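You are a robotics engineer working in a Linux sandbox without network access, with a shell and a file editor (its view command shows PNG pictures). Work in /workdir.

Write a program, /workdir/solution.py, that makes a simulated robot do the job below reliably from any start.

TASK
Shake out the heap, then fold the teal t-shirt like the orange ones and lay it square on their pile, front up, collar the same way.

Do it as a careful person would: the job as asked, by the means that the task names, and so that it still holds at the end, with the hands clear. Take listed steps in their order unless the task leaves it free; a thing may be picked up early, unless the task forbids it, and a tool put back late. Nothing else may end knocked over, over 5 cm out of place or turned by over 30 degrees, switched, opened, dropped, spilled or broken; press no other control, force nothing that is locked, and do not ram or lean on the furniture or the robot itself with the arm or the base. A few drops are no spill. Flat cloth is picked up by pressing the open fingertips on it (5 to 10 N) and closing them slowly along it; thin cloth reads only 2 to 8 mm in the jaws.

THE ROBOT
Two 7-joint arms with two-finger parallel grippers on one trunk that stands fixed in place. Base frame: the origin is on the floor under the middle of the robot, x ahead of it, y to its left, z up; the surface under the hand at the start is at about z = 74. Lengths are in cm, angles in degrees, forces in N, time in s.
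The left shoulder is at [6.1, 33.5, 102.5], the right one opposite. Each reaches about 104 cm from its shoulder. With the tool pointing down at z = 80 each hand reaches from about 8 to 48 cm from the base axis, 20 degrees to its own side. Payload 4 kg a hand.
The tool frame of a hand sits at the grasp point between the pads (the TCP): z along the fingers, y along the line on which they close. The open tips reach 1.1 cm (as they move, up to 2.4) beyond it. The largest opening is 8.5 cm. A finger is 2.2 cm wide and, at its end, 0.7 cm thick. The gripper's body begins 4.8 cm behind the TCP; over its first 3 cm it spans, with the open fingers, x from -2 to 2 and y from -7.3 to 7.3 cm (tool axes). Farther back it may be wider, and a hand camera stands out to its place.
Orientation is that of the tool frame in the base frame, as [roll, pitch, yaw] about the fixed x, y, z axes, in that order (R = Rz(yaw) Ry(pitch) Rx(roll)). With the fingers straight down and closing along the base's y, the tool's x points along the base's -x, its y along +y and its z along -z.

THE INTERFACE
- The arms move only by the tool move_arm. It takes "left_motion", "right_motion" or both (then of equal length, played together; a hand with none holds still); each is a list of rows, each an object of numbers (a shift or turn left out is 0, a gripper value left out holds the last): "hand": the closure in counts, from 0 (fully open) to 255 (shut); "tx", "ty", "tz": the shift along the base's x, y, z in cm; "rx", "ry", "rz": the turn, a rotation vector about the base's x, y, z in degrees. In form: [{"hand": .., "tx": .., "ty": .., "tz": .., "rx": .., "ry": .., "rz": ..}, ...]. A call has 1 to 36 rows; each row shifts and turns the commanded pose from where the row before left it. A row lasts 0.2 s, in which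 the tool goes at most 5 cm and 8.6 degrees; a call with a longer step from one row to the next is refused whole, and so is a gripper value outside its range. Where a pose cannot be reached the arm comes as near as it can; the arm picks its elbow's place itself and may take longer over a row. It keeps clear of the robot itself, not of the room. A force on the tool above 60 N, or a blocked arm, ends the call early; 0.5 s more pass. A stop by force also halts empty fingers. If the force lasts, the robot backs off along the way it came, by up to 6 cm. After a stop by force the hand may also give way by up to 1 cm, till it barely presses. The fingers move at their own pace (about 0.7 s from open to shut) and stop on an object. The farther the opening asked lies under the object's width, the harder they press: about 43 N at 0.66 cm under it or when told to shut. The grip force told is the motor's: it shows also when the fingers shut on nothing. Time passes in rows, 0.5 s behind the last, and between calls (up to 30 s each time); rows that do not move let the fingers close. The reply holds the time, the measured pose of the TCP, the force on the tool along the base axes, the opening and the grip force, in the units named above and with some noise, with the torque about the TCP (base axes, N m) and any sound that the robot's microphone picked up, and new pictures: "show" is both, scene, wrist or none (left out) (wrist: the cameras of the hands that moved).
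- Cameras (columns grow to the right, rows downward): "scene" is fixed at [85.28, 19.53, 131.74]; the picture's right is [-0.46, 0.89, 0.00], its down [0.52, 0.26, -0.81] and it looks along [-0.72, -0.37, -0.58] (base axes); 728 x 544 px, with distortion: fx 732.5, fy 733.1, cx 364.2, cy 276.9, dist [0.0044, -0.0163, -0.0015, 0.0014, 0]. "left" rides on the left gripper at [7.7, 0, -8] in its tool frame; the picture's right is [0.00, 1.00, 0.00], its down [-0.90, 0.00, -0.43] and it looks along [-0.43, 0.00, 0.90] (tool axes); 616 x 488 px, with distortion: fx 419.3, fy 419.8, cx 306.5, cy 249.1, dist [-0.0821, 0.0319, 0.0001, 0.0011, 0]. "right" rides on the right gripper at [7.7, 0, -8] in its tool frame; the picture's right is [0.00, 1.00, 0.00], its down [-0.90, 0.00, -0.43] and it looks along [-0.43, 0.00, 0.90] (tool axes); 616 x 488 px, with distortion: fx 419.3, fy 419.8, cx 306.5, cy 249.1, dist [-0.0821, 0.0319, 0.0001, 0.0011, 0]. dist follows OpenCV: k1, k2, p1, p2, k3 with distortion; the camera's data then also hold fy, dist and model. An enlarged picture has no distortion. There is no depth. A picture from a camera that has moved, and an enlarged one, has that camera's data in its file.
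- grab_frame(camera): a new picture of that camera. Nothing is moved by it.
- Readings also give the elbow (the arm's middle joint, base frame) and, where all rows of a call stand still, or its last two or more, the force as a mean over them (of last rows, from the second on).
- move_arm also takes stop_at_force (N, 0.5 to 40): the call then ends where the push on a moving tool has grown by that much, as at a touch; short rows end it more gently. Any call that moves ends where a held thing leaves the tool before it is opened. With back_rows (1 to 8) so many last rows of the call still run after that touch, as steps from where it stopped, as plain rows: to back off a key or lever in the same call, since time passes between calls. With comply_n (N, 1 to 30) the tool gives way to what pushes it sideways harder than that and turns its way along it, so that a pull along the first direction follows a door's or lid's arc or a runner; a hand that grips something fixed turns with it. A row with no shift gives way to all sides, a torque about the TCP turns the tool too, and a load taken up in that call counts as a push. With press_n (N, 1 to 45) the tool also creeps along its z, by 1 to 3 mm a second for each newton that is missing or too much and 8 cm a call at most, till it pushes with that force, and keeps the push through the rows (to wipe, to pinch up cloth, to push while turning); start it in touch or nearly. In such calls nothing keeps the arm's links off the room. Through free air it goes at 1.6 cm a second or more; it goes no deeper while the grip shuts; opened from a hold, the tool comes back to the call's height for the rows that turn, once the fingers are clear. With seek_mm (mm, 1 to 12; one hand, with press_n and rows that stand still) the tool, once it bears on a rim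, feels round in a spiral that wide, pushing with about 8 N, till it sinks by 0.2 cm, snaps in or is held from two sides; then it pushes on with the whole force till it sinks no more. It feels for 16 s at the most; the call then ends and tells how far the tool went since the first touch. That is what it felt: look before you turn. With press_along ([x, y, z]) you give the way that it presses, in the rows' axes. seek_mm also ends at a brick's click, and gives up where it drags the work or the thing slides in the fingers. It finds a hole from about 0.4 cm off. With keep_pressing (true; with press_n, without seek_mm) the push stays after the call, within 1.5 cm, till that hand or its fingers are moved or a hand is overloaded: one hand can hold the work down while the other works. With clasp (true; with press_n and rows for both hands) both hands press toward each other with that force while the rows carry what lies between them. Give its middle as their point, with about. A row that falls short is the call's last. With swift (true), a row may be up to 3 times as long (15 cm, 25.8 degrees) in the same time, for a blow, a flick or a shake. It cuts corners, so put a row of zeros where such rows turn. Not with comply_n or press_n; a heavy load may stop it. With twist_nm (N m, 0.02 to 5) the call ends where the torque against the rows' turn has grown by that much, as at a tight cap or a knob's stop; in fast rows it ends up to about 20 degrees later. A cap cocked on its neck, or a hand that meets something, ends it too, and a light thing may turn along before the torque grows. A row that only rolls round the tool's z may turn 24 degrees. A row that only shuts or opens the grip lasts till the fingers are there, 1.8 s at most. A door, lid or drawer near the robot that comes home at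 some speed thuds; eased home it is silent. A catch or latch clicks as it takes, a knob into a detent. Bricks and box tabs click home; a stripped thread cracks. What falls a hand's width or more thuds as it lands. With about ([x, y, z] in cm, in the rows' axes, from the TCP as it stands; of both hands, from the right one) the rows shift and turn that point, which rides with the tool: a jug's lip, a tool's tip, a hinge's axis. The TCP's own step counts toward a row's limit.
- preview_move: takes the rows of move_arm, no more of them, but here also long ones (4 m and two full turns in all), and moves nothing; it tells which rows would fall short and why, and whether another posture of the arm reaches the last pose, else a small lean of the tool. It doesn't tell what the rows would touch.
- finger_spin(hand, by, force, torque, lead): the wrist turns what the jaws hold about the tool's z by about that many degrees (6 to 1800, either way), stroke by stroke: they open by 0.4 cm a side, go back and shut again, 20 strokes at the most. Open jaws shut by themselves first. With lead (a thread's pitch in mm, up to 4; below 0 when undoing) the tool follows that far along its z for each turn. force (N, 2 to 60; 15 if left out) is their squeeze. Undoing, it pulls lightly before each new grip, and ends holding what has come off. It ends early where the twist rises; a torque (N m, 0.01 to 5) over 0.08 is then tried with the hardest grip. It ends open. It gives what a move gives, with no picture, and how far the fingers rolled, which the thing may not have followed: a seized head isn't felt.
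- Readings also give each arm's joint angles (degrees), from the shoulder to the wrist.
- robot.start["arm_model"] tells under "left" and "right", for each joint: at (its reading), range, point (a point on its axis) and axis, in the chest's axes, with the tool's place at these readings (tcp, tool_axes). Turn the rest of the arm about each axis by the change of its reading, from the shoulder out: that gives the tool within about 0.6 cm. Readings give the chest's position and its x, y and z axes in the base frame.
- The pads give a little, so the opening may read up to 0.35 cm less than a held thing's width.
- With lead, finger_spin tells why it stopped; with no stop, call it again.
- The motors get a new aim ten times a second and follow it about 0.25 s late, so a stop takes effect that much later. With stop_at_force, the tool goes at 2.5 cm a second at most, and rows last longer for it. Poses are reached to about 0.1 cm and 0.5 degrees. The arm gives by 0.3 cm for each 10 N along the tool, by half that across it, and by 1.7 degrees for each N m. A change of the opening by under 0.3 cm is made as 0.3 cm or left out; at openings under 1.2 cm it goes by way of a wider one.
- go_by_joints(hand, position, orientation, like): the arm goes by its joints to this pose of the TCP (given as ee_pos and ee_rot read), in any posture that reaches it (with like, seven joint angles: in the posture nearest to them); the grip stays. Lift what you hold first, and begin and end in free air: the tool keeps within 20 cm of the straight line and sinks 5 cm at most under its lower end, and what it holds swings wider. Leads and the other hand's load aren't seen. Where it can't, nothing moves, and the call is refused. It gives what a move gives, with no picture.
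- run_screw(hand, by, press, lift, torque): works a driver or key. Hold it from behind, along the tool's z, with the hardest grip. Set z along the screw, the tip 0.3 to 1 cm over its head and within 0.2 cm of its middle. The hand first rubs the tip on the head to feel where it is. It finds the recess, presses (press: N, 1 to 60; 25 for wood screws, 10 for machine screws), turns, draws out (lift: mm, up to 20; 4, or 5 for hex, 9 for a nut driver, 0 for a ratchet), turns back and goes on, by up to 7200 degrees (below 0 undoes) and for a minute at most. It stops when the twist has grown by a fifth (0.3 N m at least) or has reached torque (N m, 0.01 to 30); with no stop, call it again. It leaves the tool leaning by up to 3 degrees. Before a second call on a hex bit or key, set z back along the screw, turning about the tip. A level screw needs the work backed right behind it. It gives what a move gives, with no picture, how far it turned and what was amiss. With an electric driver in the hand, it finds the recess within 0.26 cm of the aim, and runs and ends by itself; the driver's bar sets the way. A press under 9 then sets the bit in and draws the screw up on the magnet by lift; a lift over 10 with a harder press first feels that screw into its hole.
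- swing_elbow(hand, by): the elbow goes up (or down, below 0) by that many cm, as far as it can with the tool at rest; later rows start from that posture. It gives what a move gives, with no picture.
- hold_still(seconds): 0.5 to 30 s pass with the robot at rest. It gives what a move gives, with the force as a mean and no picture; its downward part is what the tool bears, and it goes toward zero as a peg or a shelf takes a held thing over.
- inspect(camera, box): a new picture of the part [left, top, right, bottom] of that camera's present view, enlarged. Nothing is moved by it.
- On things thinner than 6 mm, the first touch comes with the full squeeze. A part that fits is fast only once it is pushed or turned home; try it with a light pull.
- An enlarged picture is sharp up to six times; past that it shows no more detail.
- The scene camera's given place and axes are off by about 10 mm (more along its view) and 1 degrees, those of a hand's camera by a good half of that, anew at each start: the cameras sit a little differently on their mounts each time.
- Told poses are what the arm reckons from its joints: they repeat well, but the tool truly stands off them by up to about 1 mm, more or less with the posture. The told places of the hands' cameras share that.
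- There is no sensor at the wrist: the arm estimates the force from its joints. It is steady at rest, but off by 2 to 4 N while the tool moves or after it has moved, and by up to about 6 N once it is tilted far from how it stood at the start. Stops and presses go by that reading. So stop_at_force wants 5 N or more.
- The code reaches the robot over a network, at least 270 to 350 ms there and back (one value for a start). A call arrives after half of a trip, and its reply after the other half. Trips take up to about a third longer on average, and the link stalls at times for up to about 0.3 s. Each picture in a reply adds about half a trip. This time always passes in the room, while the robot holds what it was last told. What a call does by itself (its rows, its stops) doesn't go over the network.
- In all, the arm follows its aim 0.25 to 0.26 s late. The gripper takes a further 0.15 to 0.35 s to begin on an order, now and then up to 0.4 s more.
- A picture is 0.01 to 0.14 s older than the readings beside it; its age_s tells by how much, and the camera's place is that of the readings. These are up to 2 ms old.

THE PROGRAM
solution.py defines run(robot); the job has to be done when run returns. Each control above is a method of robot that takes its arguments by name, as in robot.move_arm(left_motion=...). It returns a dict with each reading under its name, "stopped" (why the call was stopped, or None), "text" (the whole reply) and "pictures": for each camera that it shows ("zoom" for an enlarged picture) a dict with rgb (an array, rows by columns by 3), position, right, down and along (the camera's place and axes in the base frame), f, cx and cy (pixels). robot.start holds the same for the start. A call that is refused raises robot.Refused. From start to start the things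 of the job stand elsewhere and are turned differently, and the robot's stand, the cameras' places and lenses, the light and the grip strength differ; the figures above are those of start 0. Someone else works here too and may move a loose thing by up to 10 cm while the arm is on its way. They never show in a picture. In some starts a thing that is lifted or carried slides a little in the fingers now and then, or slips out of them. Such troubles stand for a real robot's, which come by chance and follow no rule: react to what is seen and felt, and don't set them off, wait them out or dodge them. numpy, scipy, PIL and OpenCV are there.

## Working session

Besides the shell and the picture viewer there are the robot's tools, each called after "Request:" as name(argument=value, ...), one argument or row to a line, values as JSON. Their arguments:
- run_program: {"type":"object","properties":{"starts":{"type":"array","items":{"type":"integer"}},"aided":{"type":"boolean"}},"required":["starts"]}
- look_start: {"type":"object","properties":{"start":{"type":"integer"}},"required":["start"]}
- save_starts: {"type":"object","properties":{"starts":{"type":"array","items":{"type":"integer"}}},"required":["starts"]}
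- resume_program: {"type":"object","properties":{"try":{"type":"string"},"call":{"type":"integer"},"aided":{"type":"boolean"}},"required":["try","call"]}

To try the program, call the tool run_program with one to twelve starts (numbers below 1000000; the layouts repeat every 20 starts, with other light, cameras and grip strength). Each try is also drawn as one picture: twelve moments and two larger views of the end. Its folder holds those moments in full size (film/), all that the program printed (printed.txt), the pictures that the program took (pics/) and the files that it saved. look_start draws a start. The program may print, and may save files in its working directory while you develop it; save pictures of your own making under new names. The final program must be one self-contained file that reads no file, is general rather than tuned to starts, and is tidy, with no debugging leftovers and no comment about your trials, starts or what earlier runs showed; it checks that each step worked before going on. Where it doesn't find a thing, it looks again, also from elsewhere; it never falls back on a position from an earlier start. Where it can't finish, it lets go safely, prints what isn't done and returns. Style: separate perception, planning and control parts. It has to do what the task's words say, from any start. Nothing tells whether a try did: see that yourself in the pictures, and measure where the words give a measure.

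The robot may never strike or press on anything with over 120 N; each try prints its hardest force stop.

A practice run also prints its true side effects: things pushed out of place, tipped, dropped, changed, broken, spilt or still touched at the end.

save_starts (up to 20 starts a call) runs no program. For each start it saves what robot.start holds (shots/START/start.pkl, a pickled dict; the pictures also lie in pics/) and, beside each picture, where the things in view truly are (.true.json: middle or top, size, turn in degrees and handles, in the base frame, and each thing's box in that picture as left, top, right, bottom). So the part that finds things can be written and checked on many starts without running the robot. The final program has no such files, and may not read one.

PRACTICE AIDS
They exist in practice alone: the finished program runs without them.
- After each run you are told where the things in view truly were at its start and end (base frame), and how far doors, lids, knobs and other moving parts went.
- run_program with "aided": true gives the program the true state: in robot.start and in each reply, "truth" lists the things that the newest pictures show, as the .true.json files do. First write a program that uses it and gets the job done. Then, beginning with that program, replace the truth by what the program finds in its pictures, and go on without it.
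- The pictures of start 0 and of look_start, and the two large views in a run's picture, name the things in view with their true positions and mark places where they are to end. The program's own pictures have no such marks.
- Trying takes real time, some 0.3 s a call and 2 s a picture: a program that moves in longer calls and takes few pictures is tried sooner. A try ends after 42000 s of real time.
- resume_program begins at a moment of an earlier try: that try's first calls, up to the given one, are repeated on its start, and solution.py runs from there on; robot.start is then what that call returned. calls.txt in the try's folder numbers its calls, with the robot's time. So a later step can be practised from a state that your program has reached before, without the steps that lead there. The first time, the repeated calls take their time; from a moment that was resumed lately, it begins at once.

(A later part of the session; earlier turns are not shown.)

View /workdir/dev/m0.png

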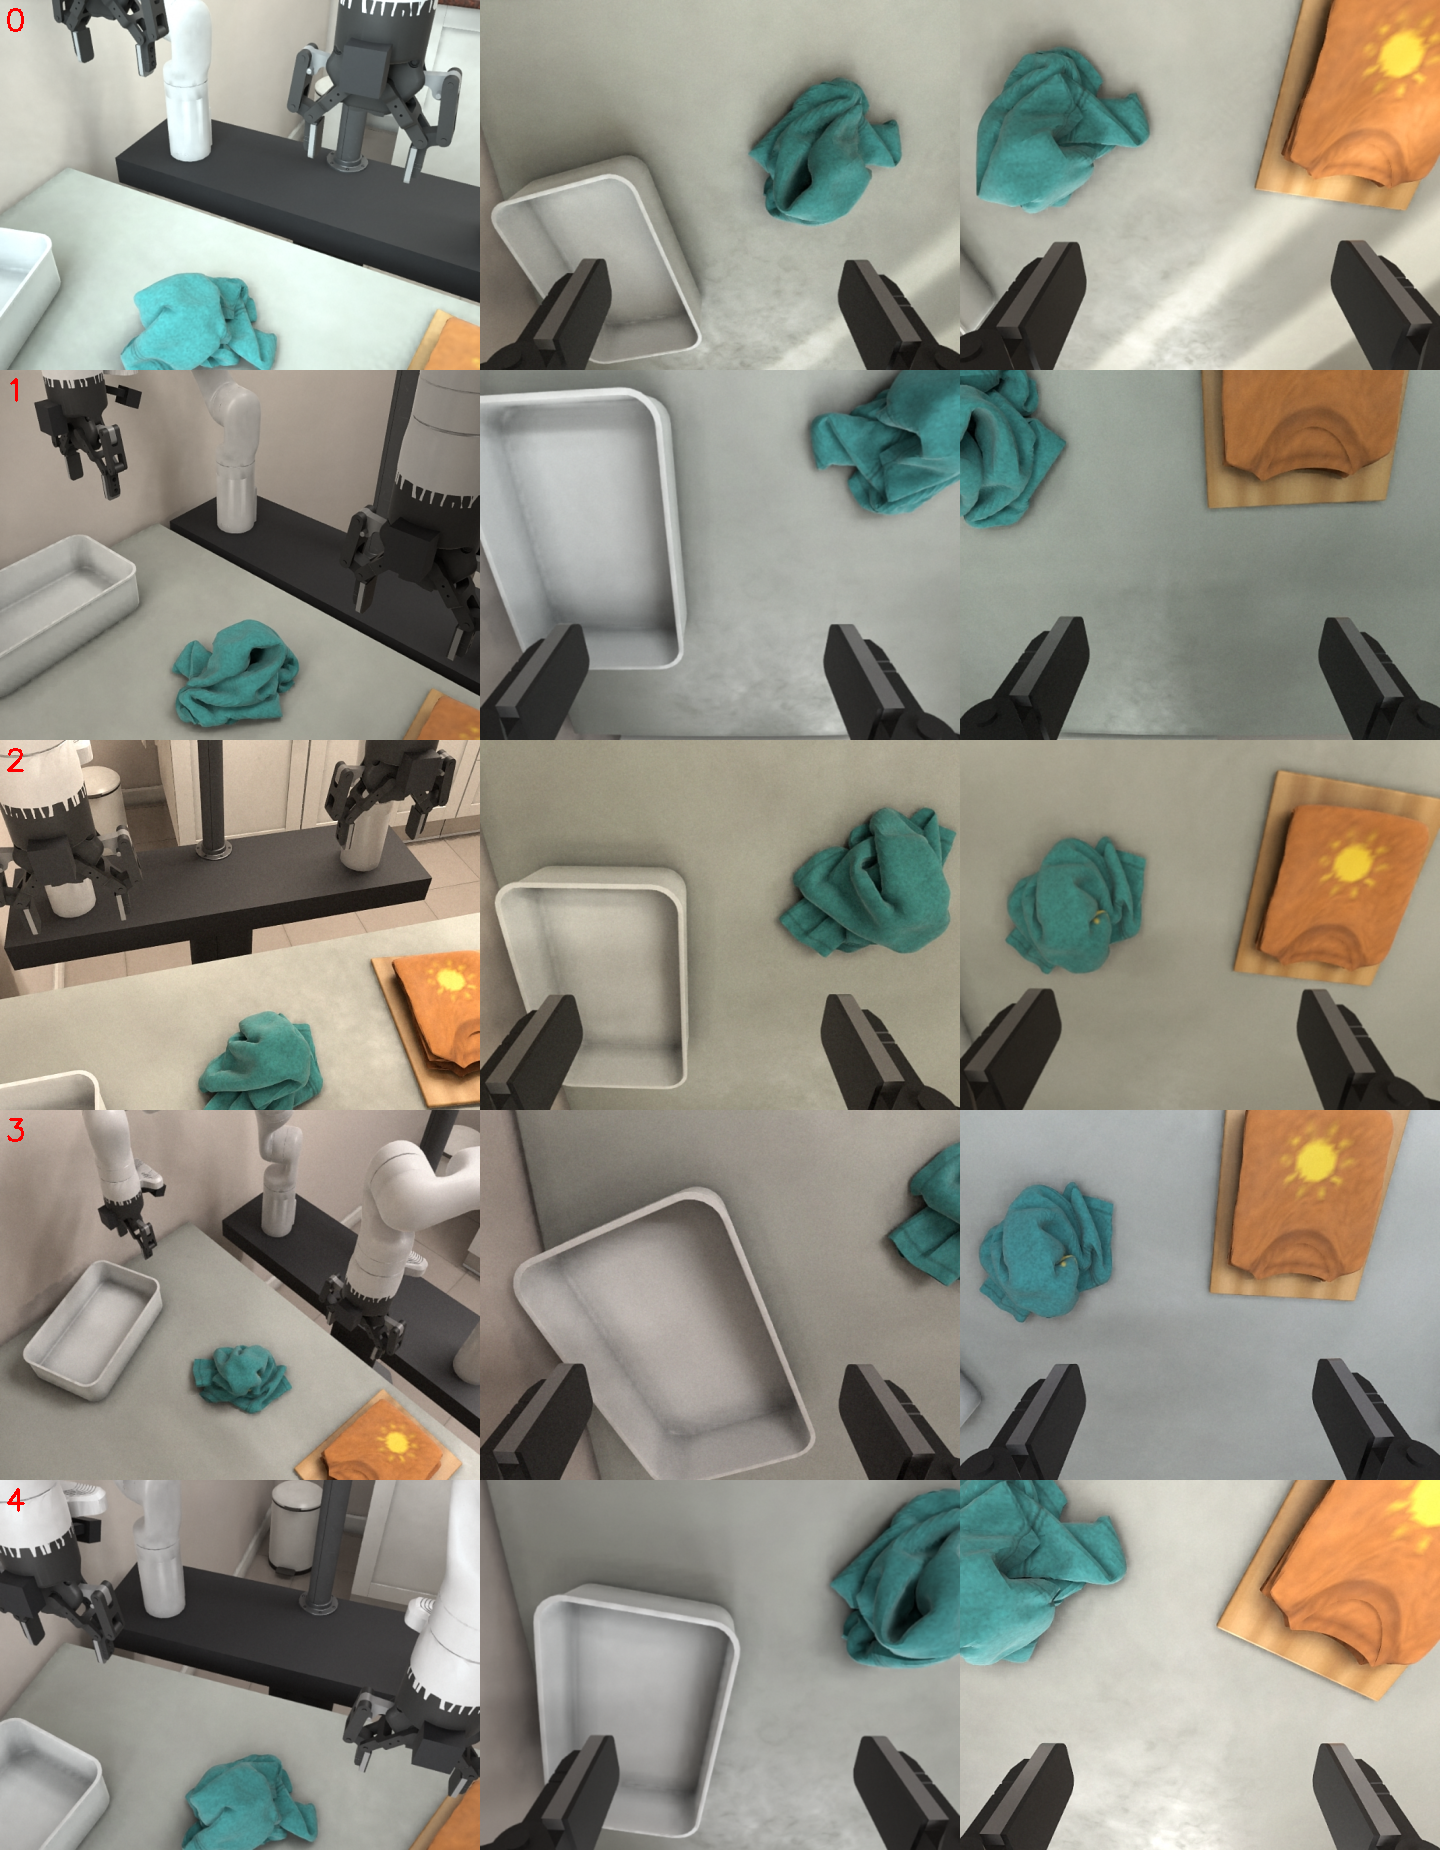

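View /workdir/dev/m1.png

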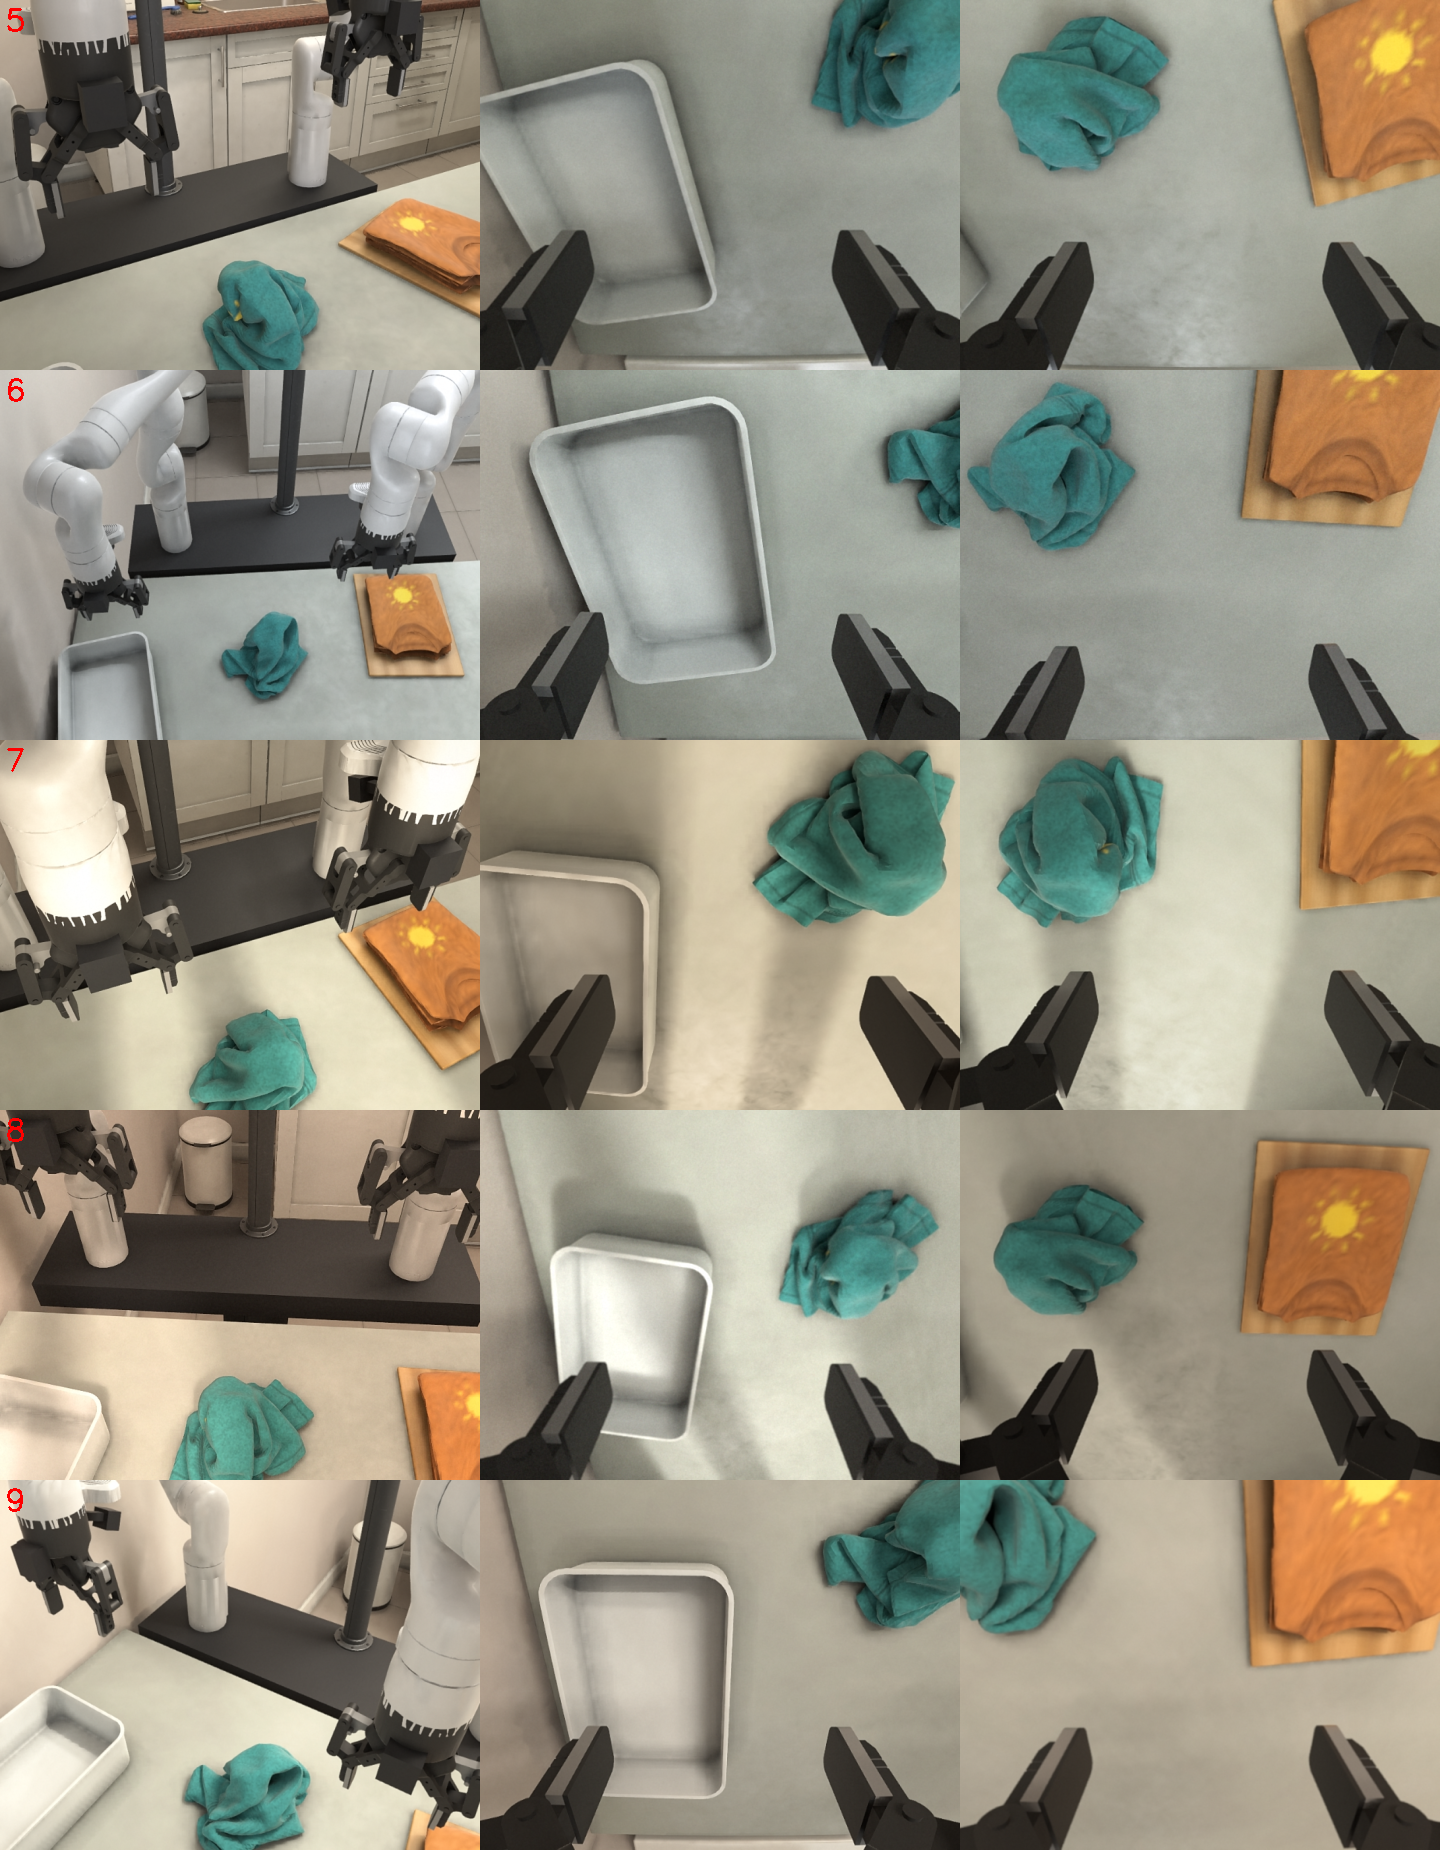

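View /workdir/dev/m2.png

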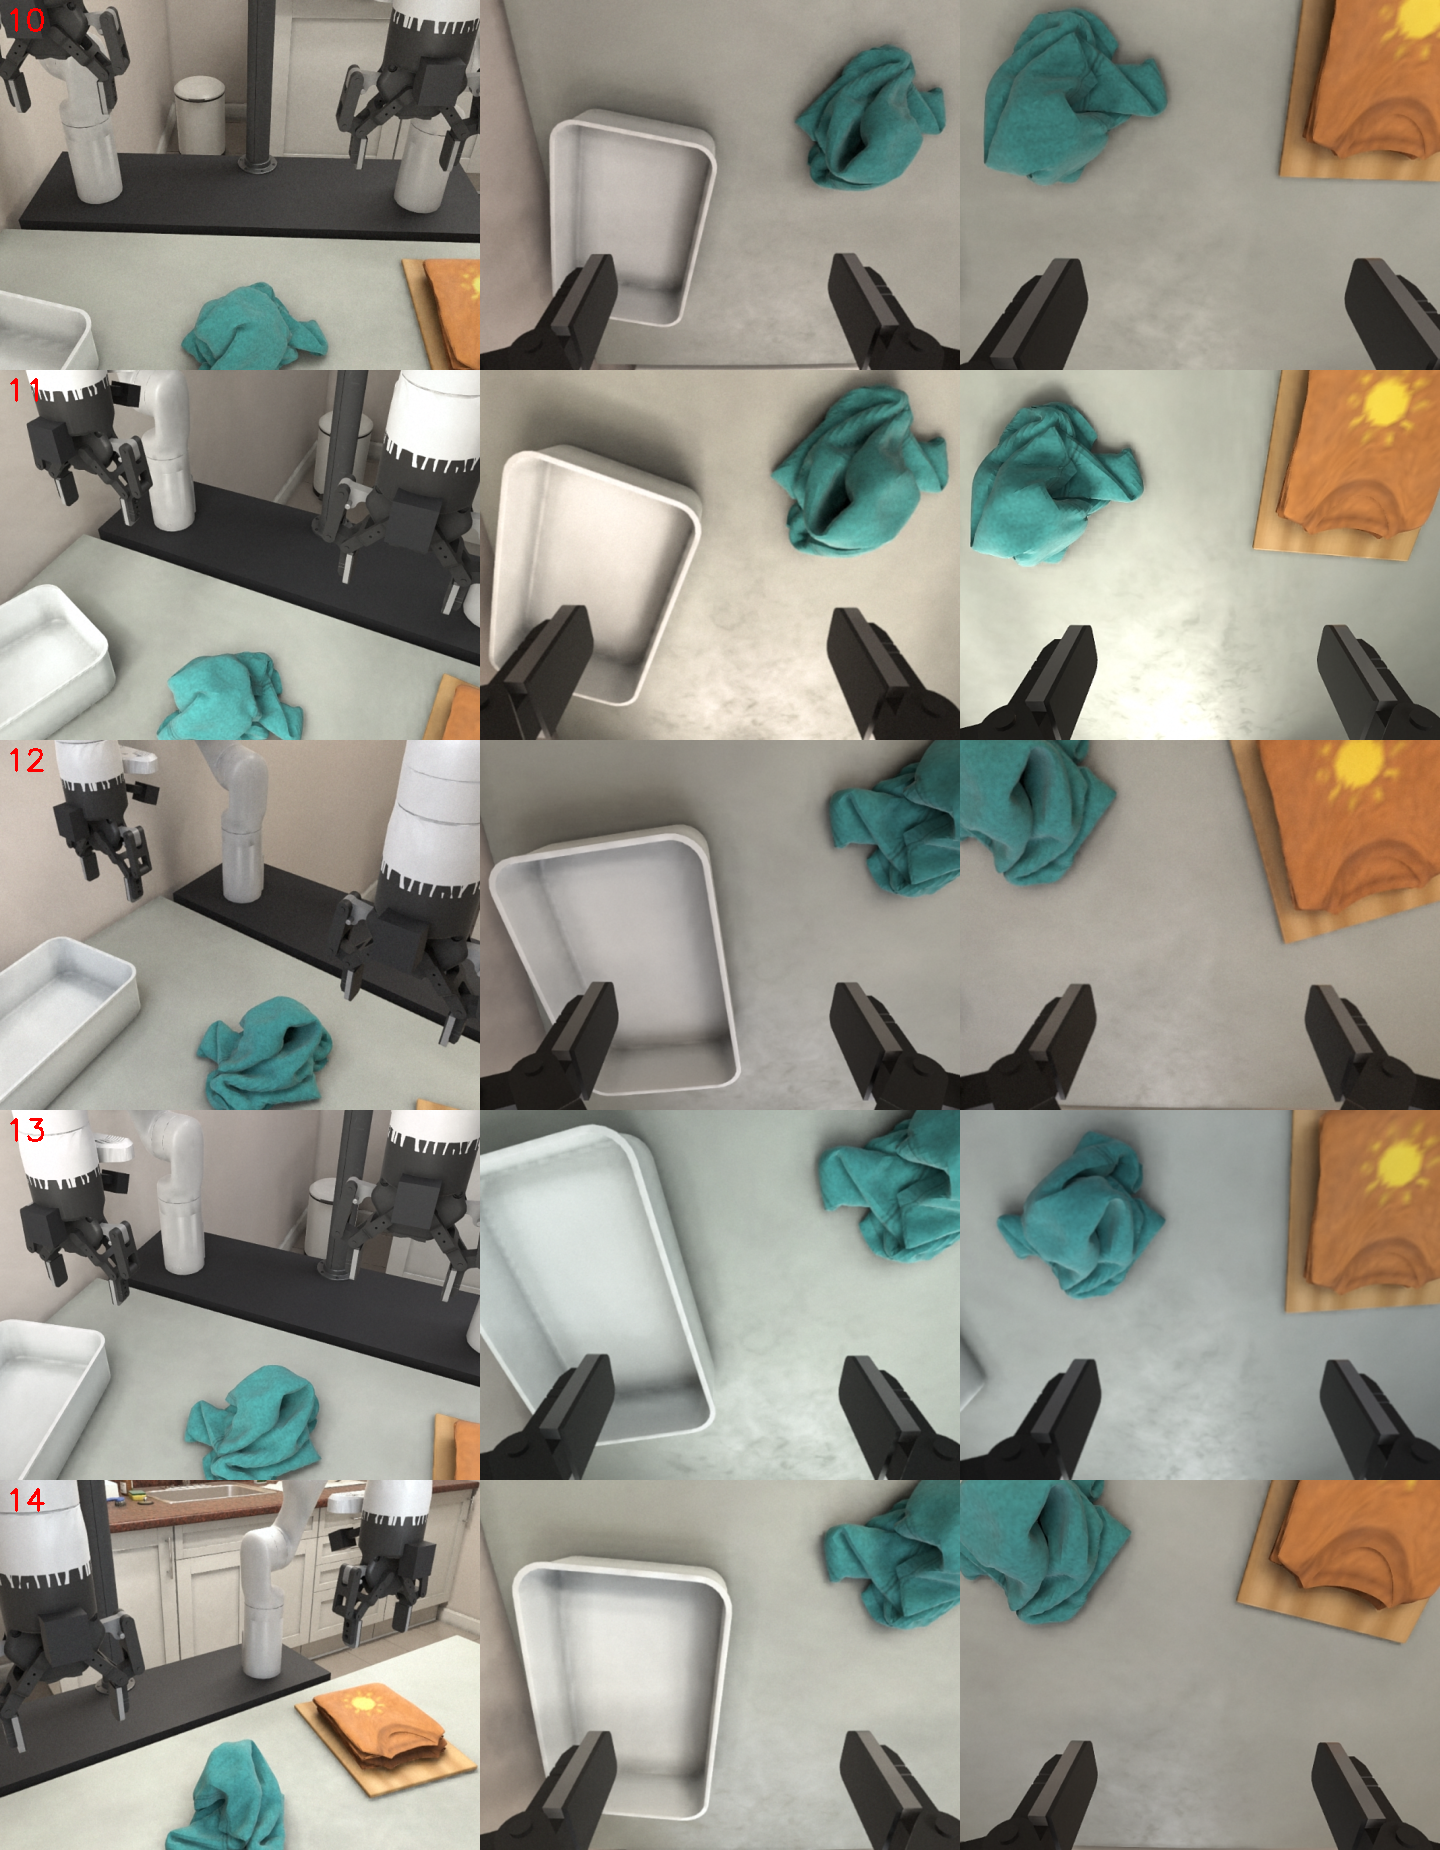

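View /workdir/dev/m3.png

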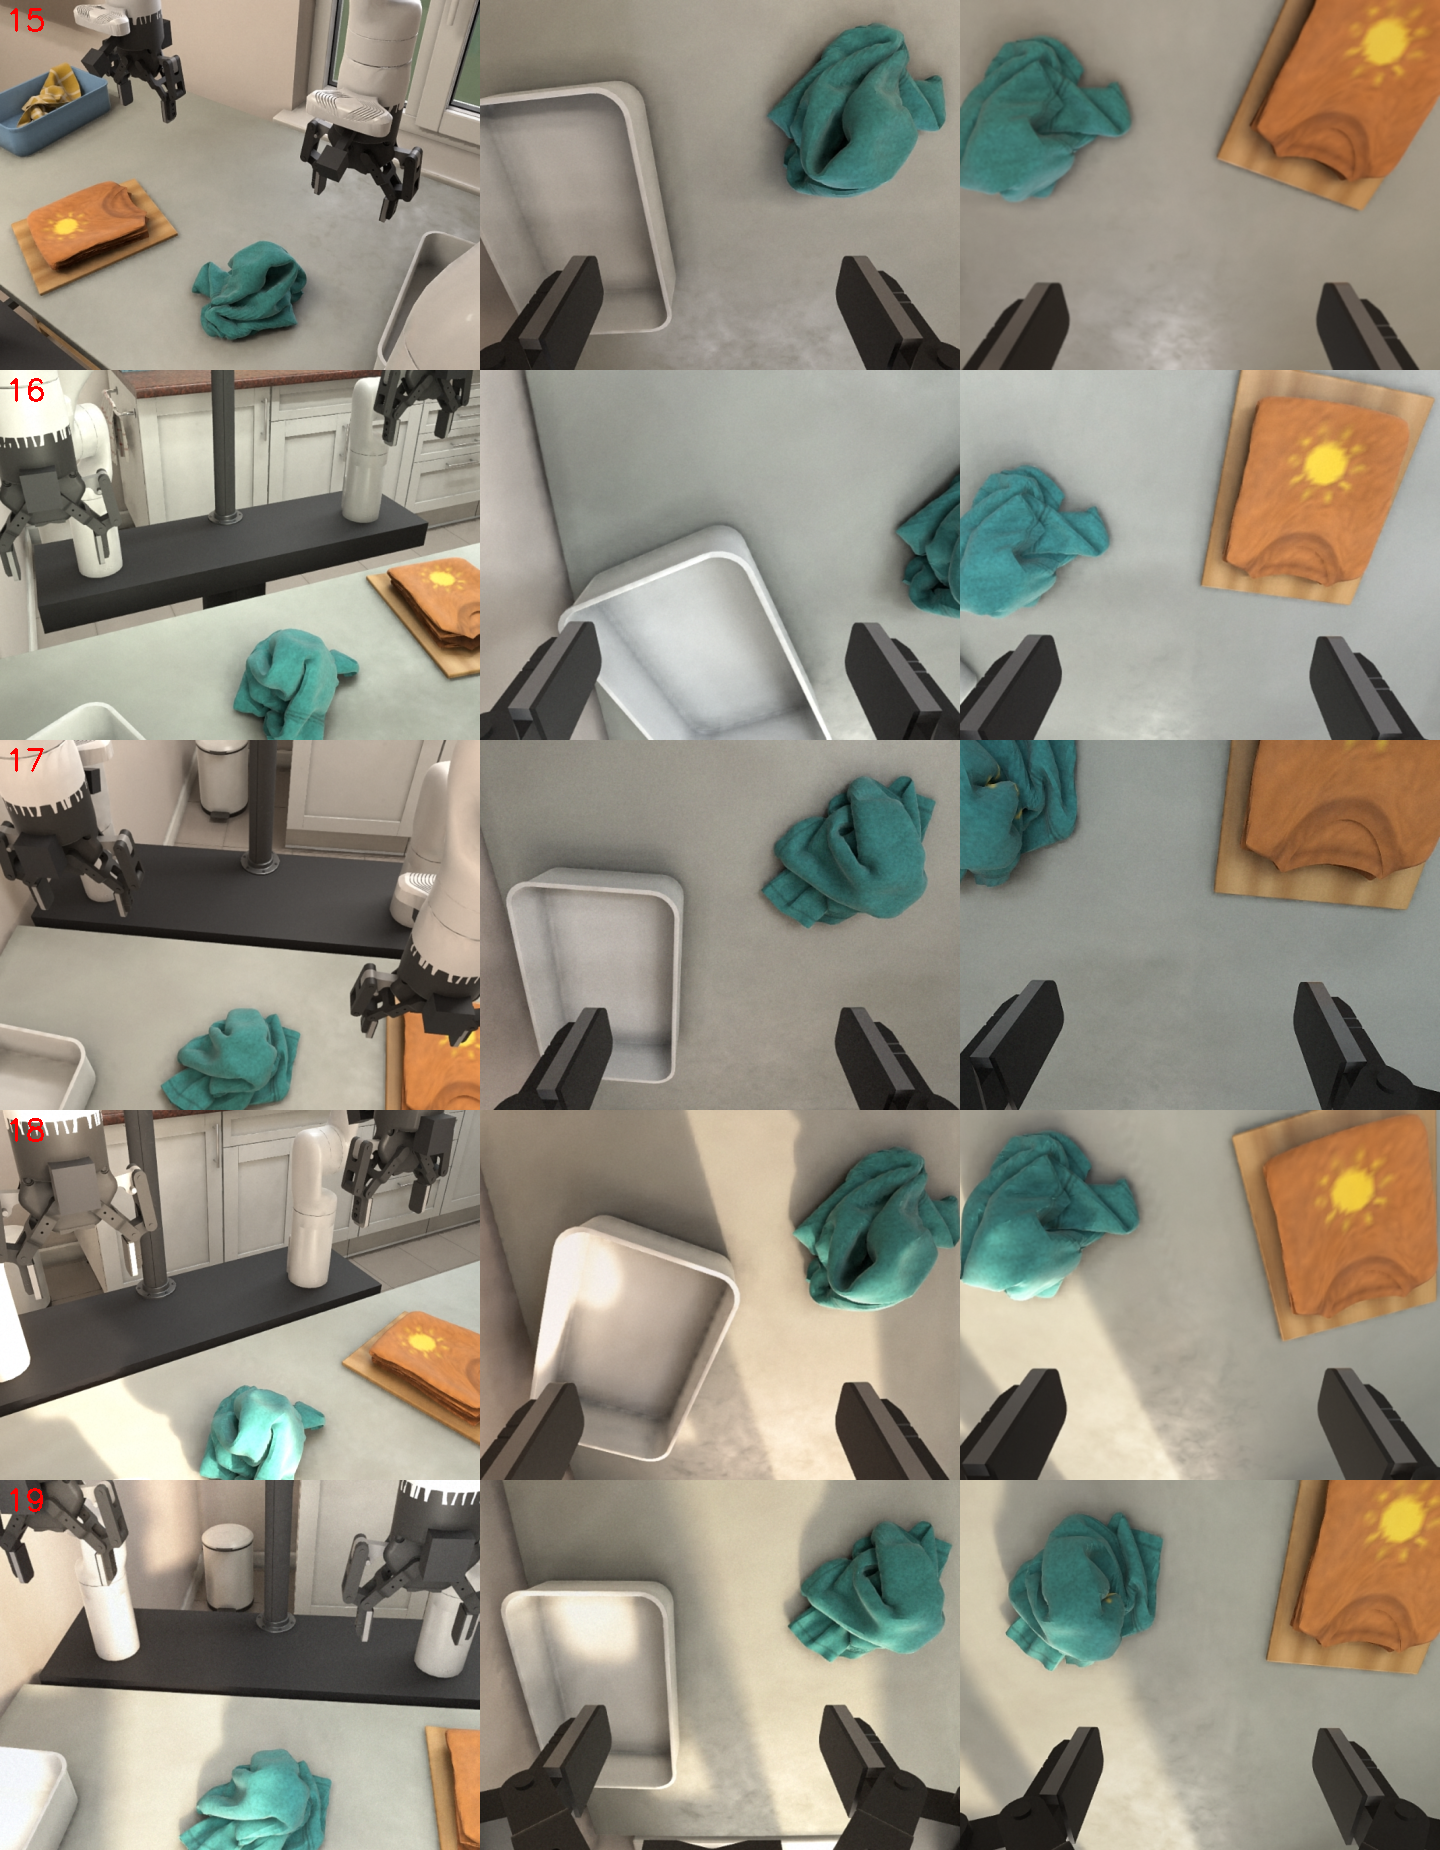

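```bash
cd /workdir; cat > dev/base.py <<'E'
import time, pickle, os
import numpy as np
import cv2
from scipy.spatial.transform import Rotation as Rot

SIDES = ("left", "right")
def rz(a): return Rot.from_euler("z", a, degrees=True).as_matrix()
def ry(a): return Rot.from_euler("y", a, degrees=True).as_matrix()
def rx(a): return Rot.from_euler("x", a, degrees=True).as_matrix()
DOWN = np.diag([-1.0, 1.0, -1.0])
def down(yaw=0, tilt=0):
    """tilt>0: fingers lean forward (along the yawed x)"""
    return rz(yaw) @ ry(-tilt) @ DOWN

class Bot:
    def __init__(s, robot):
        s.r = robot; s.last = robot.start; s.t0 = time.time(); s.log = []; s.n = 0
    def pos(s, side): return np.array(s.last[side + "_ee_pos"], float)
    def rot(s, side): return Rot.from_euler("xyz", s.last[side + "_ee_rot"], degrees=True).as_matrix()
    def note(s, name, rep):
        s.n += 1
        if "left_ee_pos" in rep: s.last = rep
        l = s.last
        print(f"#{s.n} {name} real={time.time()-s.t0:.0f} t={l['time']} stop={rep.get('stopped')}")
        for a in SIDES:
            print("    ", a, l[a+"_ee_pos"], l[a+"_ee_rot"], "F", l[a+"_contact_force"], "w", l[a+"_gripper_width"], l[a+"_grasp_force"], l[a+"_joint angles"])
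        for t in rep.get("truth", []) or []:
            if isinstance(t, dict) and "teal" in t.get("name", ""): print("     truth", t)
        return rep
    def call(s, name, **kw):
        return s.note(name, getattr(s.r, name)(**kw))
    def rows(s, left=None, right=None, **kw):
        n = len(left or right); rep = None
        for i in range(0, n, 36):
            a = {}
            if left: a["left_motion"] = left[i:i+36]
            if right: a["right_motion"] = right[i:i+36]
            k = dict(kw)
            if i + 36 < n: k.pop("show", None)
            rep = s.call("move_arm", **a, **k)
            if rep["stopped"]: break
        return rep
    def path(s, left=None, right=None, step=4.8, turn=8.3, **kw):
        """lists of (pos, R, hand[, nrows]) played leg by leg"""
        legs = {a: w for a, w in (("left", left), ("right", right)) if w}
        cur = {a: (s.pos(a), s.rot(a)) for a in legs}
        out = {a: [] for a in legs}
        for i in range(len(next(iter(legs.values())))):
            d = {}; n = 1
            for a, w in legs.items():
                p, R, h = w[i][:3]
                p = cur[a][0] if p is None else np.array(p, float)
                R = cur[a][1] if R is None else R
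                rv = Rot.from_matrix(R @ cur[a][1].T).as_rotvec(degrees=True)
                d[a] = (p - cur[a][0], rv, h); cur[a] = (p, R)
                n = max(n, int(np.ceil(np.linalg.norm(d[a][0]) / step)), int(np.ceil(np.linalg.norm(rv) / turn)), w[i][3] if len(w[i]) > 3 else 1)
            for a, (dp, rv, h) in d.items():
                for k in range(n):
                    row = dict(zip(("tx", "ty", "tz", "rx", "ry", "rz"), [float(v) / n for v in (*dp, *rv)]))
                    if h is not None: row["hand"] = h
                    out[a].append(row)
        return s.rows(**out, **kw)
    def save(s, name, obj):
        pickle.dump(obj, open(name + ".pkl", "wb"))
E
cat > dev/e1.py <<'E'
def run(robot):
    b = Bot(robot)
    print(os.getcwd(), os.listdir("."), list(robot.start.keys()))
    tr = robot.start["truth"]; print(tr)
    things = tr["things"] if isinstance(tr, dict) else tr
    c = [t for t in things if "teal" in t["name"]][0]["centre"]
    r = b.path(left=[([35, 22, 130], down(0, -8), 0)], right=[([35, -22, 130], down(0, -8), 0)], show="both")
    print(r["text"])
    b.save("survey", r["pictures"])
    b.path(right=[([c[0], c[1], 90], down(0), 0), ([c[0], c[1], 79], None, 0)], show="both")
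    b.path(right=[(None, None, 255, 5)])
    b.path(right=[([c[0], c[1], 130], None, None)], left=[([45, 40, 110], rz(-90) @ down(0, 55), None)], show="both")
    b.call("hold_still", seconds=2)
    b.call("grab_frame", camera="left")
E
cat dev/base.py dev/e1.py > solution.py
```

```text
(no output)
```

Request:
run_program(
  starts=[3],
  aided=true,
)

```text
start 3: the program ran to its end; ended at 18 s after 6 calls; force stops 0; side effects: small tee is still touched; picture: runs/002_start3/film.png
truly, at the start (base frame, cm): teal t-shirt middle [48.8, -4.1, 77.2], its own corners (two of the hem, then the upper outer ends) [[40.9, -4.5, 74.1], [48.1, -3.7, 74.1], [53.7, -13.9, 74.1], [43.3, 3.6, 74.1]], the middle of its top edge [57.2, -6.3, 74.5], 21% lying open; laundry tub middle [66.2, -37.6, 78.2], turned -68.0 degrees; folded orange t-shirt middle [41.2, 30.6, 78.0], turned -93.0 degrees; folded orange t-shirt middle [41.8, 31.2, 75.9], turned -96.0 degrees; laundry board middle [41.8, 31.0, 74.4], turned -95.0 degrees
truly, at the end (base frame, cm): teal t-shirt middle [48.5, -4.4, 104.7], its own corners (two of the hem, then the upper outer ends) [[42.9, -10.1, 98.4], [46.3, -5.8, 103.6], [55.3, -9.7, 98.9], [44.2, -1.6, 88.8]], the middle of its top edge [58.3, -4.1, 102.6], 13% lying open; folded orange t-shirt middle [41.2, 30.6, 78.0], turned -93.0 degrees; folded orange t-shirt middle [41.8, 31.2, 75.9], turned -96.0 degrees; laundry board middle [41.8, 31.0, 74.4], turned -95.0 degrees
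 t=10.5 stop=None
     left [37.08, 20.67, 124.87] [179.9, -5.6, -179.9] F [0.1, 0.7, -2.0] w 8.51 0.0 [-6.8, 12.6, -38.4, 57.5, 5.6, 117.3, 151.0]
     right [48.8, -4.16, 79.03] [-180.0, -0.5, 179.9] F [1.3, 1.0, 0.7] w 1.32 28.2 [69.2, 63.0, 68.9, 92.0, -61.8, 70.8, -167.4]
     truth {'name': 'teal t-shirt', 'centre': [48.5, -3.9, 76.3], 'corners': [[37.9, -4.6, 75.2], [53.5, -14.9, 74.7], [58.9, -5.6, 74.3], [41.5, 5.9, 74.3]], 'top_z': 82.7, 'own_corners': [[39.8, -5.0, 74.2], [46.7, -6.0, 74.2], [53.0, -13.7, 74.1], [43.1, 3.6, 74.1]], 'lies_open': 0.2, 'neck': [57.5, -6.2, 74.5]}
#4 move_arm real=159 t=14.4 stop=None
     left [42.6, 34.06, 114.62] [-166.3, 36.6, 124.9] F [-0.7, -2.0, -0.2] w 8.51 0.0 [-53.9, 76.9, -148.1, 89.2, 52.7, 108.9, 175.4]
     right [48.76, -4.21, 110.44] [179.9, -0.1, -180.0] F [1.4, 0.1, -1.9] w 1.32 28.2 [66.6, 52.9, 103.0, 59.5, -61.2, 117.5, -175.6]
     truth {'name': 'teal t-shirt', 'centre': [48.4, -4.4, 104.8], 'corners': [[37.9, -3.9, 95.4], [42.5, -11.3, 100.0], [56.2, -10.7, 99.4], [58.2, -2.4, 102.4]], 'top_z': 114.0, 'own_corners': [[42.8, -10.1, 98.5], [46.2, -5.8, 103.6], [55.2, -9.8, 99.0], [44.2, -1.8, 88.8]], 'lies_open': 0.13, 'neck': [58.3, -4.1, 102.7]}
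#5 hold_still real=226 t=17.7 stop=None
     left [42.57, 34.05, 114.64] [-166.4, 36.4, 124.9] F [-0.6, -1.7, -0.3] w 8.51 0.2 [-53.9, 76.7, -147.9, 89.2, 52.6, 108.9, 175.4]
     right [48.78, -4.21, 110.39] [180.0, -0.1, 179.9] F [1.8, 0.1, -1.9] w 1.32 27.5 [66.6, 52.9, 103.0, 59.5, -61.2, 117.5, -175.6]
     truth {'name': 'teal t-shirt', 'centre': [48.5, -4.4, 104.7], 'corners': [[37.9, -3.8, 95.4], [42.6, -11.3, 99.9], [56.3, -10.6, 99.3], [58.2, -2.3, 102.4]], 'top_z': 114.0, 'own_corners': [[42.9, -10.1, 98.4], [46.3, -5.8, 103.6], [55.3, -9.7, 98.9], [44.2, -1.6, 88.8]], 'lies_open': 0.13, 'neck': [58.3, -4.1, 102.6]}
#6 grab_frame real=234 t=17.7 stop=None
     left [42.57, 34.05, 114.64] [-166.4, 36.4, 124.9] F [-0.6, -1.7, -0.3] w 8.51 0.2 [-53.9, 76.7, -147.9, 89.2, 52.6, 108.9, 175.4]
     right [48.78, -4.21, 110.39] [180.0, -0.1, 179.9] F [1.8, 0.1, -1.9] w 1.32 27.5 [66.6, 52.9, 103.0, 59.5, -61.2, 117.5, -175.6]
     truth {'name': 'teal t-shirt', 'centre': [48.5, -4.4, 104.7], 'corners': [[37.9, -3.8, 95.4], [42.6, -11.3, 100.0], [56.3, -10.6, 99.3], [58.2, -2.4, 102.4]], 'top_z': 114.0, 'own_corners': [[42.9, -10.1, 98.4], [46.3, -5.8, 103.6], [55.3, -9.7, 98.9], [44.2, -1.6, 88.8]], 'lies_open': 0.13, 'neck': [58.3, -4.1, 102.6]}
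```

```bash
cd /workdir; ls -R runs | head -60; cat runs/002_start3/calls.txt; cut -c1-400 runs/002_start3/printed.txt | head -60
```

```text
runs:
002_start3

runs/002_start3:
calls.txt
film
film.png
pics
printed.txt
solution.py
survey.pkl

runs/002_start3/film:
00_0s.png
01_0s.png
02_2s.png
03_2s.png
04_2s.png
05_6s.png
06_6s.png
07_14s.png
08_14s.png
09_14s.png
10_18s.png
11_18s.png

runs/002_start3/pics:
000_left.json
000_left.png
000_right.json
000_right.png
000_scene.json
000_scene.png
001_left.json
001_left.png
001_right.json
001_right.png
001_scene.json
001_scene.png
002_right.json
002_right.png
002_scene.json
002_scene.png
004_left.json
004_left.png
004_right.json
004_right.png
004_scene.json
004_scene.png
006_left.json
006_left.png
1 2.4 s move_arm
2 6.3 s move_arm
3 10.5 s move_arm
4 14.4 s move_arm
5 17.7 s hold_still
6 18.1 s grab_frame
/workdir/runs/002_start3 ['.link', 'solution.py', 'printed.txt', 'pics'] ['stopped', 'text', 'time', 'left_ee_pos', 'left_ee_rot', 'left_contact_force', 'left_torque', 'left_gripper_width', 'left_grasp_force', 'left_joint angles', 'left_elbow', 'right_ee_pos', 'right_ee_rot', 'right_contact_force', 'right_torque', 'right_gripper_width', 'right_grasp_force', 'right_joint angles', 'right_elbow', 'ch
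[{'name': 'teal t-shirt', 'centre': [48.8, -4.1, 77.2], 'corners': [[38.7, 1.0, 74.4], [53.6, -15.8, 74.8], [58.7, -8.5, 74.2], [41.7, 5.9, 74.4]], 'top_z': 85.1, 'own_corners': [[40.9, -4.5, 74.1], [48.1, -3.7, 74.1], [53.7, -13.9, 74.1], [43.3, 3.6, 74.1]], 'lies_open': 0.21, 'neck': [57.2, -6.3, 74.5]}, {'name': 'laundry tub', 'centre': [66.2, -37.6, 78.2], 'size': [20.0, 32.0, 8.5], 'yaw': -68
#1 move_arm real=4 t=2.4 stop=None
     left [37.06, 20.6, 124.83] [179.9, -5.7, -179.9] F [0.5, 0.0, -1.9] w 8.51 0.0 [-6.6, 12.7, -38.3, 57.5, 5.6, 117.3, 150.9]
     right [39.47, -24.93, 122.85] [180.0, -5.8, -179.9] F [3.4, 0.5, -1.6] w 8.51 0.0 [58.0, 15.7, 68.6, 63.0, -15.1, 116.2, -175.4]
     truth {'name': 'teal t-shirt', 'centre': [48.8, -4.1, 77.2], 'corners': [[38.7, 1.0, 74.4], [53.6, -15.8, 74.8], [58.7, -8.5, 74.2], [41.7, 5.9, 74.4]], 'top_z': 85.1, 'own_corners': [[40.9, -4.5, 74.1], [48.1, -3.7, 74.1], [53.7, -13.9, 74.1], [43.3, 3.6, 74.1]], 'lies_open': 0.21, 'neck': [57.2, -6.3, 74.5]}
time: 2.4
left_ee_pos: [37.06, 20.6, 124.83]
left_ee_rot: [179.9, -5.7, -179.9]
left_contact_force: [0.5, 0.0, -1.9]
left_torque: [-0.02, 0.36, 0.09]
left_gripper_width: 8.51
left_grasp_force: 0.0
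left_joint angles: [-6.6, 12.7, -38.3, 57.5, 5.6, 117.3, 150.9]
left_elbow: [14.7, 34.69, 143.6]
left hand out of reach, approached as far as the arm can: row 6 (row 6: joint 6 at its end (1 is at the shoulder); short by 0.3 cm and 0.0 degrees)
right_ee_pos: [39.47, -24.93, 122.85]
right_ee_rot: [180.0, -5.8, -179.9]
right_contact_force: [3.4, 0.5, -1.6]
right_torque: [-0.1, 0.53, 0.12]
right_gripper_width: 8.51
right_grasp_force: 0.0
right_joint angles: [58.0, 15.7, 68.6, 63.0, -15.1, 116.2, -175.4]
right_elbow: [13.11, -23.41, 142.81]
left joints allow a turn about the tool's z of: [20.0, -340.0]
right joints allow a turn about the tool's z of: [0.0, -360.0]
chest position: [0.0, 0.01, 102.48]
chest axes: [[1.0, 0.0, 0.0], [0.0, 1.0, 0.0], [0.0, 0.0, 1.0]]
#2 move_arm real=14 t=6.3 stop=None
     left [37.07, 20.67, 124.87] [179.9, -5.6, -179.9] F [0.0, 0.7, -2.0] w 8.51 0.1 [-6.8, 12.6, -38.4, 57.5, 5.6, 117.3, 151.0]
     right [48.83, -4.18, 78.93] [-180.0, -0.2, 180.0] F [1.6, 0.7, -0.1] w 8.51 0.0 [69.4, 63.1, 69.0, 92.3, -62.1, 70.5, -167.2]
     truth {'name': 'teal t-shirt', 'centre': [48.7, -3.8, 76.6], 'corners': [[38.6, 0.8, 74.2], [53.7, -15.8, 74.9], [58.7, -8.5, 74.2], [41.7, 5.9, 74.4]], 'top_z': 82.4, 'own_corners': [[40.8, -4.5, 74.1], [48.1, -4.1, 74.1], [53.8, -13.9, 74.1], [43.3, 3.6, 74.1]], 'lies_open': 0.2, 'neck': [57.2, -6.3, 74.5]}
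#3 move_arm real=79 t=10.5 stop=None
     left [37.08, 20.67, 124.87] [179.9, -5.6, -179.9] F [0.1, 0.7, -2.0] w 8.51 0.0 [-6.8, 12.6, -38.4, 57.5, 5.6, 117.3, 151.0]
     right [48.8, -4.16, 79.03] [-180.0, -0.5, 179.9] F [1.3, 1.0, 0.7] w 1.32 28.2 [69.2, 63.0, 68.9, 92.0, -61.8, 70.8, -167.4]
     truth {'name': 'teal t-shirt', 'centre': [48.5, -3.9, 76.3], 'corners': [[37.9, -4.6, 75.2], [53.5, -14.9, 74.7], [58.9, -5.6, 74.3], [41.5, 5.9, 74.3]], 'top_z': 82.7, 'own_corners': [[39.8, -5.0, 74.2], [46.7, -6.0, 74.2], [53.0, -13.7, 74.1], [43.1, 3.6, 74.1]], 'lies_open': 0.2, 'neck': [57.5, -6.2, 74.5]}
#4 move_arm real=159 t=14.4 stop=None
     left [42.6, 34.06, 114.62] [-166.3, 36.6, 124.9] F [-0.7, -2.0, -0.2] w 8.51 0.0 [-53.9, 76.9, -148.1, 89.2, 52.7, 108.9, 175.4]
     right [48.76, -4.21, 110.44] [179.9, -0.1, -180.0] F [1.4, 0.1, -1.9] w 1.32 28.2 [66.6, 52.9, 103.0, 59.5, -61.2, 117.5, -175.6]
     truth {'name': 'teal t-shirt', 'centre': [48.4, -4.4, 104.8], 'corners': [[37.9, -3.9, 95.4], [42.5, -11.3, 100.0], [56.2, -10.7, 99.4], [58.2, -2.4, 102.4]], 'top_z': 114.0, 'own_corners': [[42.8, -10.1, 98.5], [46.2, -5.8, 103.6], [55.2, -9.8, 99.0], [44.2, -1.8, 88.8]], 'lies_open': 0.13, 'neck': [58.3, -4.1, 102.7]}
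#5 hold_still real=226 t=17.7 stop=None
     left [42.57, 34.05, 114.64] [-166.4, 36.4, 124.9] F [-0.6, -1.7, -0.3] w 8.51 0.2 [-53.9, 76.7, -147.9, 89.2, 52.6, 108.9, 175.4]
     right [48.78, -4.21, 110.39] [180.0, -0.1, 179.9] F [1.8, 0.1, -1.9] w 1.32 27.5 [66.6, 52.9, 103.0, 59.5, -61.2, 117.5, -175.6]
     truth {'name': 'teal t-shirt', 'centre': [48.5, -4.4, 104.7], 'corners': [[37.9, -3.8, 95.4], [42.6, -11.3, 99.9], [56.3, -10.6, 99.3], [58.2, -2.3, 102.4]], 'top_z': 114.0, 'own_corners': [[42.9, -10.1, 98.4], [46.3, -5.8, 103.6], [55.3, -9.7, 98.9], [44.2, -1.6, 88.8]], 'lies_open': 0.13, 'neck': [58.3, -4.1, 102.6]}
#6 grab_frame real=234 t=17.7 stop=None
     left [42.57, 34.05, 114.64] [-166.4, 36.4, 124.9] F [-0.6, -1.7, -0.3] w 8.51 0.2 [-53.9, 76.7, -147.9, 89.2, 52.6, 108.9, 175.4]
     right [48.78, -4.21, 110.39] [180.0, -0.1, 179.9] F [1.8, 0.1, -1.9] w 1.32 27.5 [66.6, 52.9, 103.0, 59.5, -61.2, 117.5, -175.6]
     truth {'name': 'teal t-shirt', 'centre': [48.5, -4.4, 104.7], 'corners': [[37.9, -3.8, 95.4], [42.6, -11.3, 100.0], [56.3, -10.6, 99.3], [58.2, -2.4, 102.4]], 'top_z': 114.0, 'own_corners': [[42.9, -10.1, 98.4], [46.3, -5.8, 103.6], [55.3, -9.7, 98.9], [44.2, -1.6, 88.8]], 'lies_open': 0.13, 'neck': [58.3, -4.1, 102.6]}
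```

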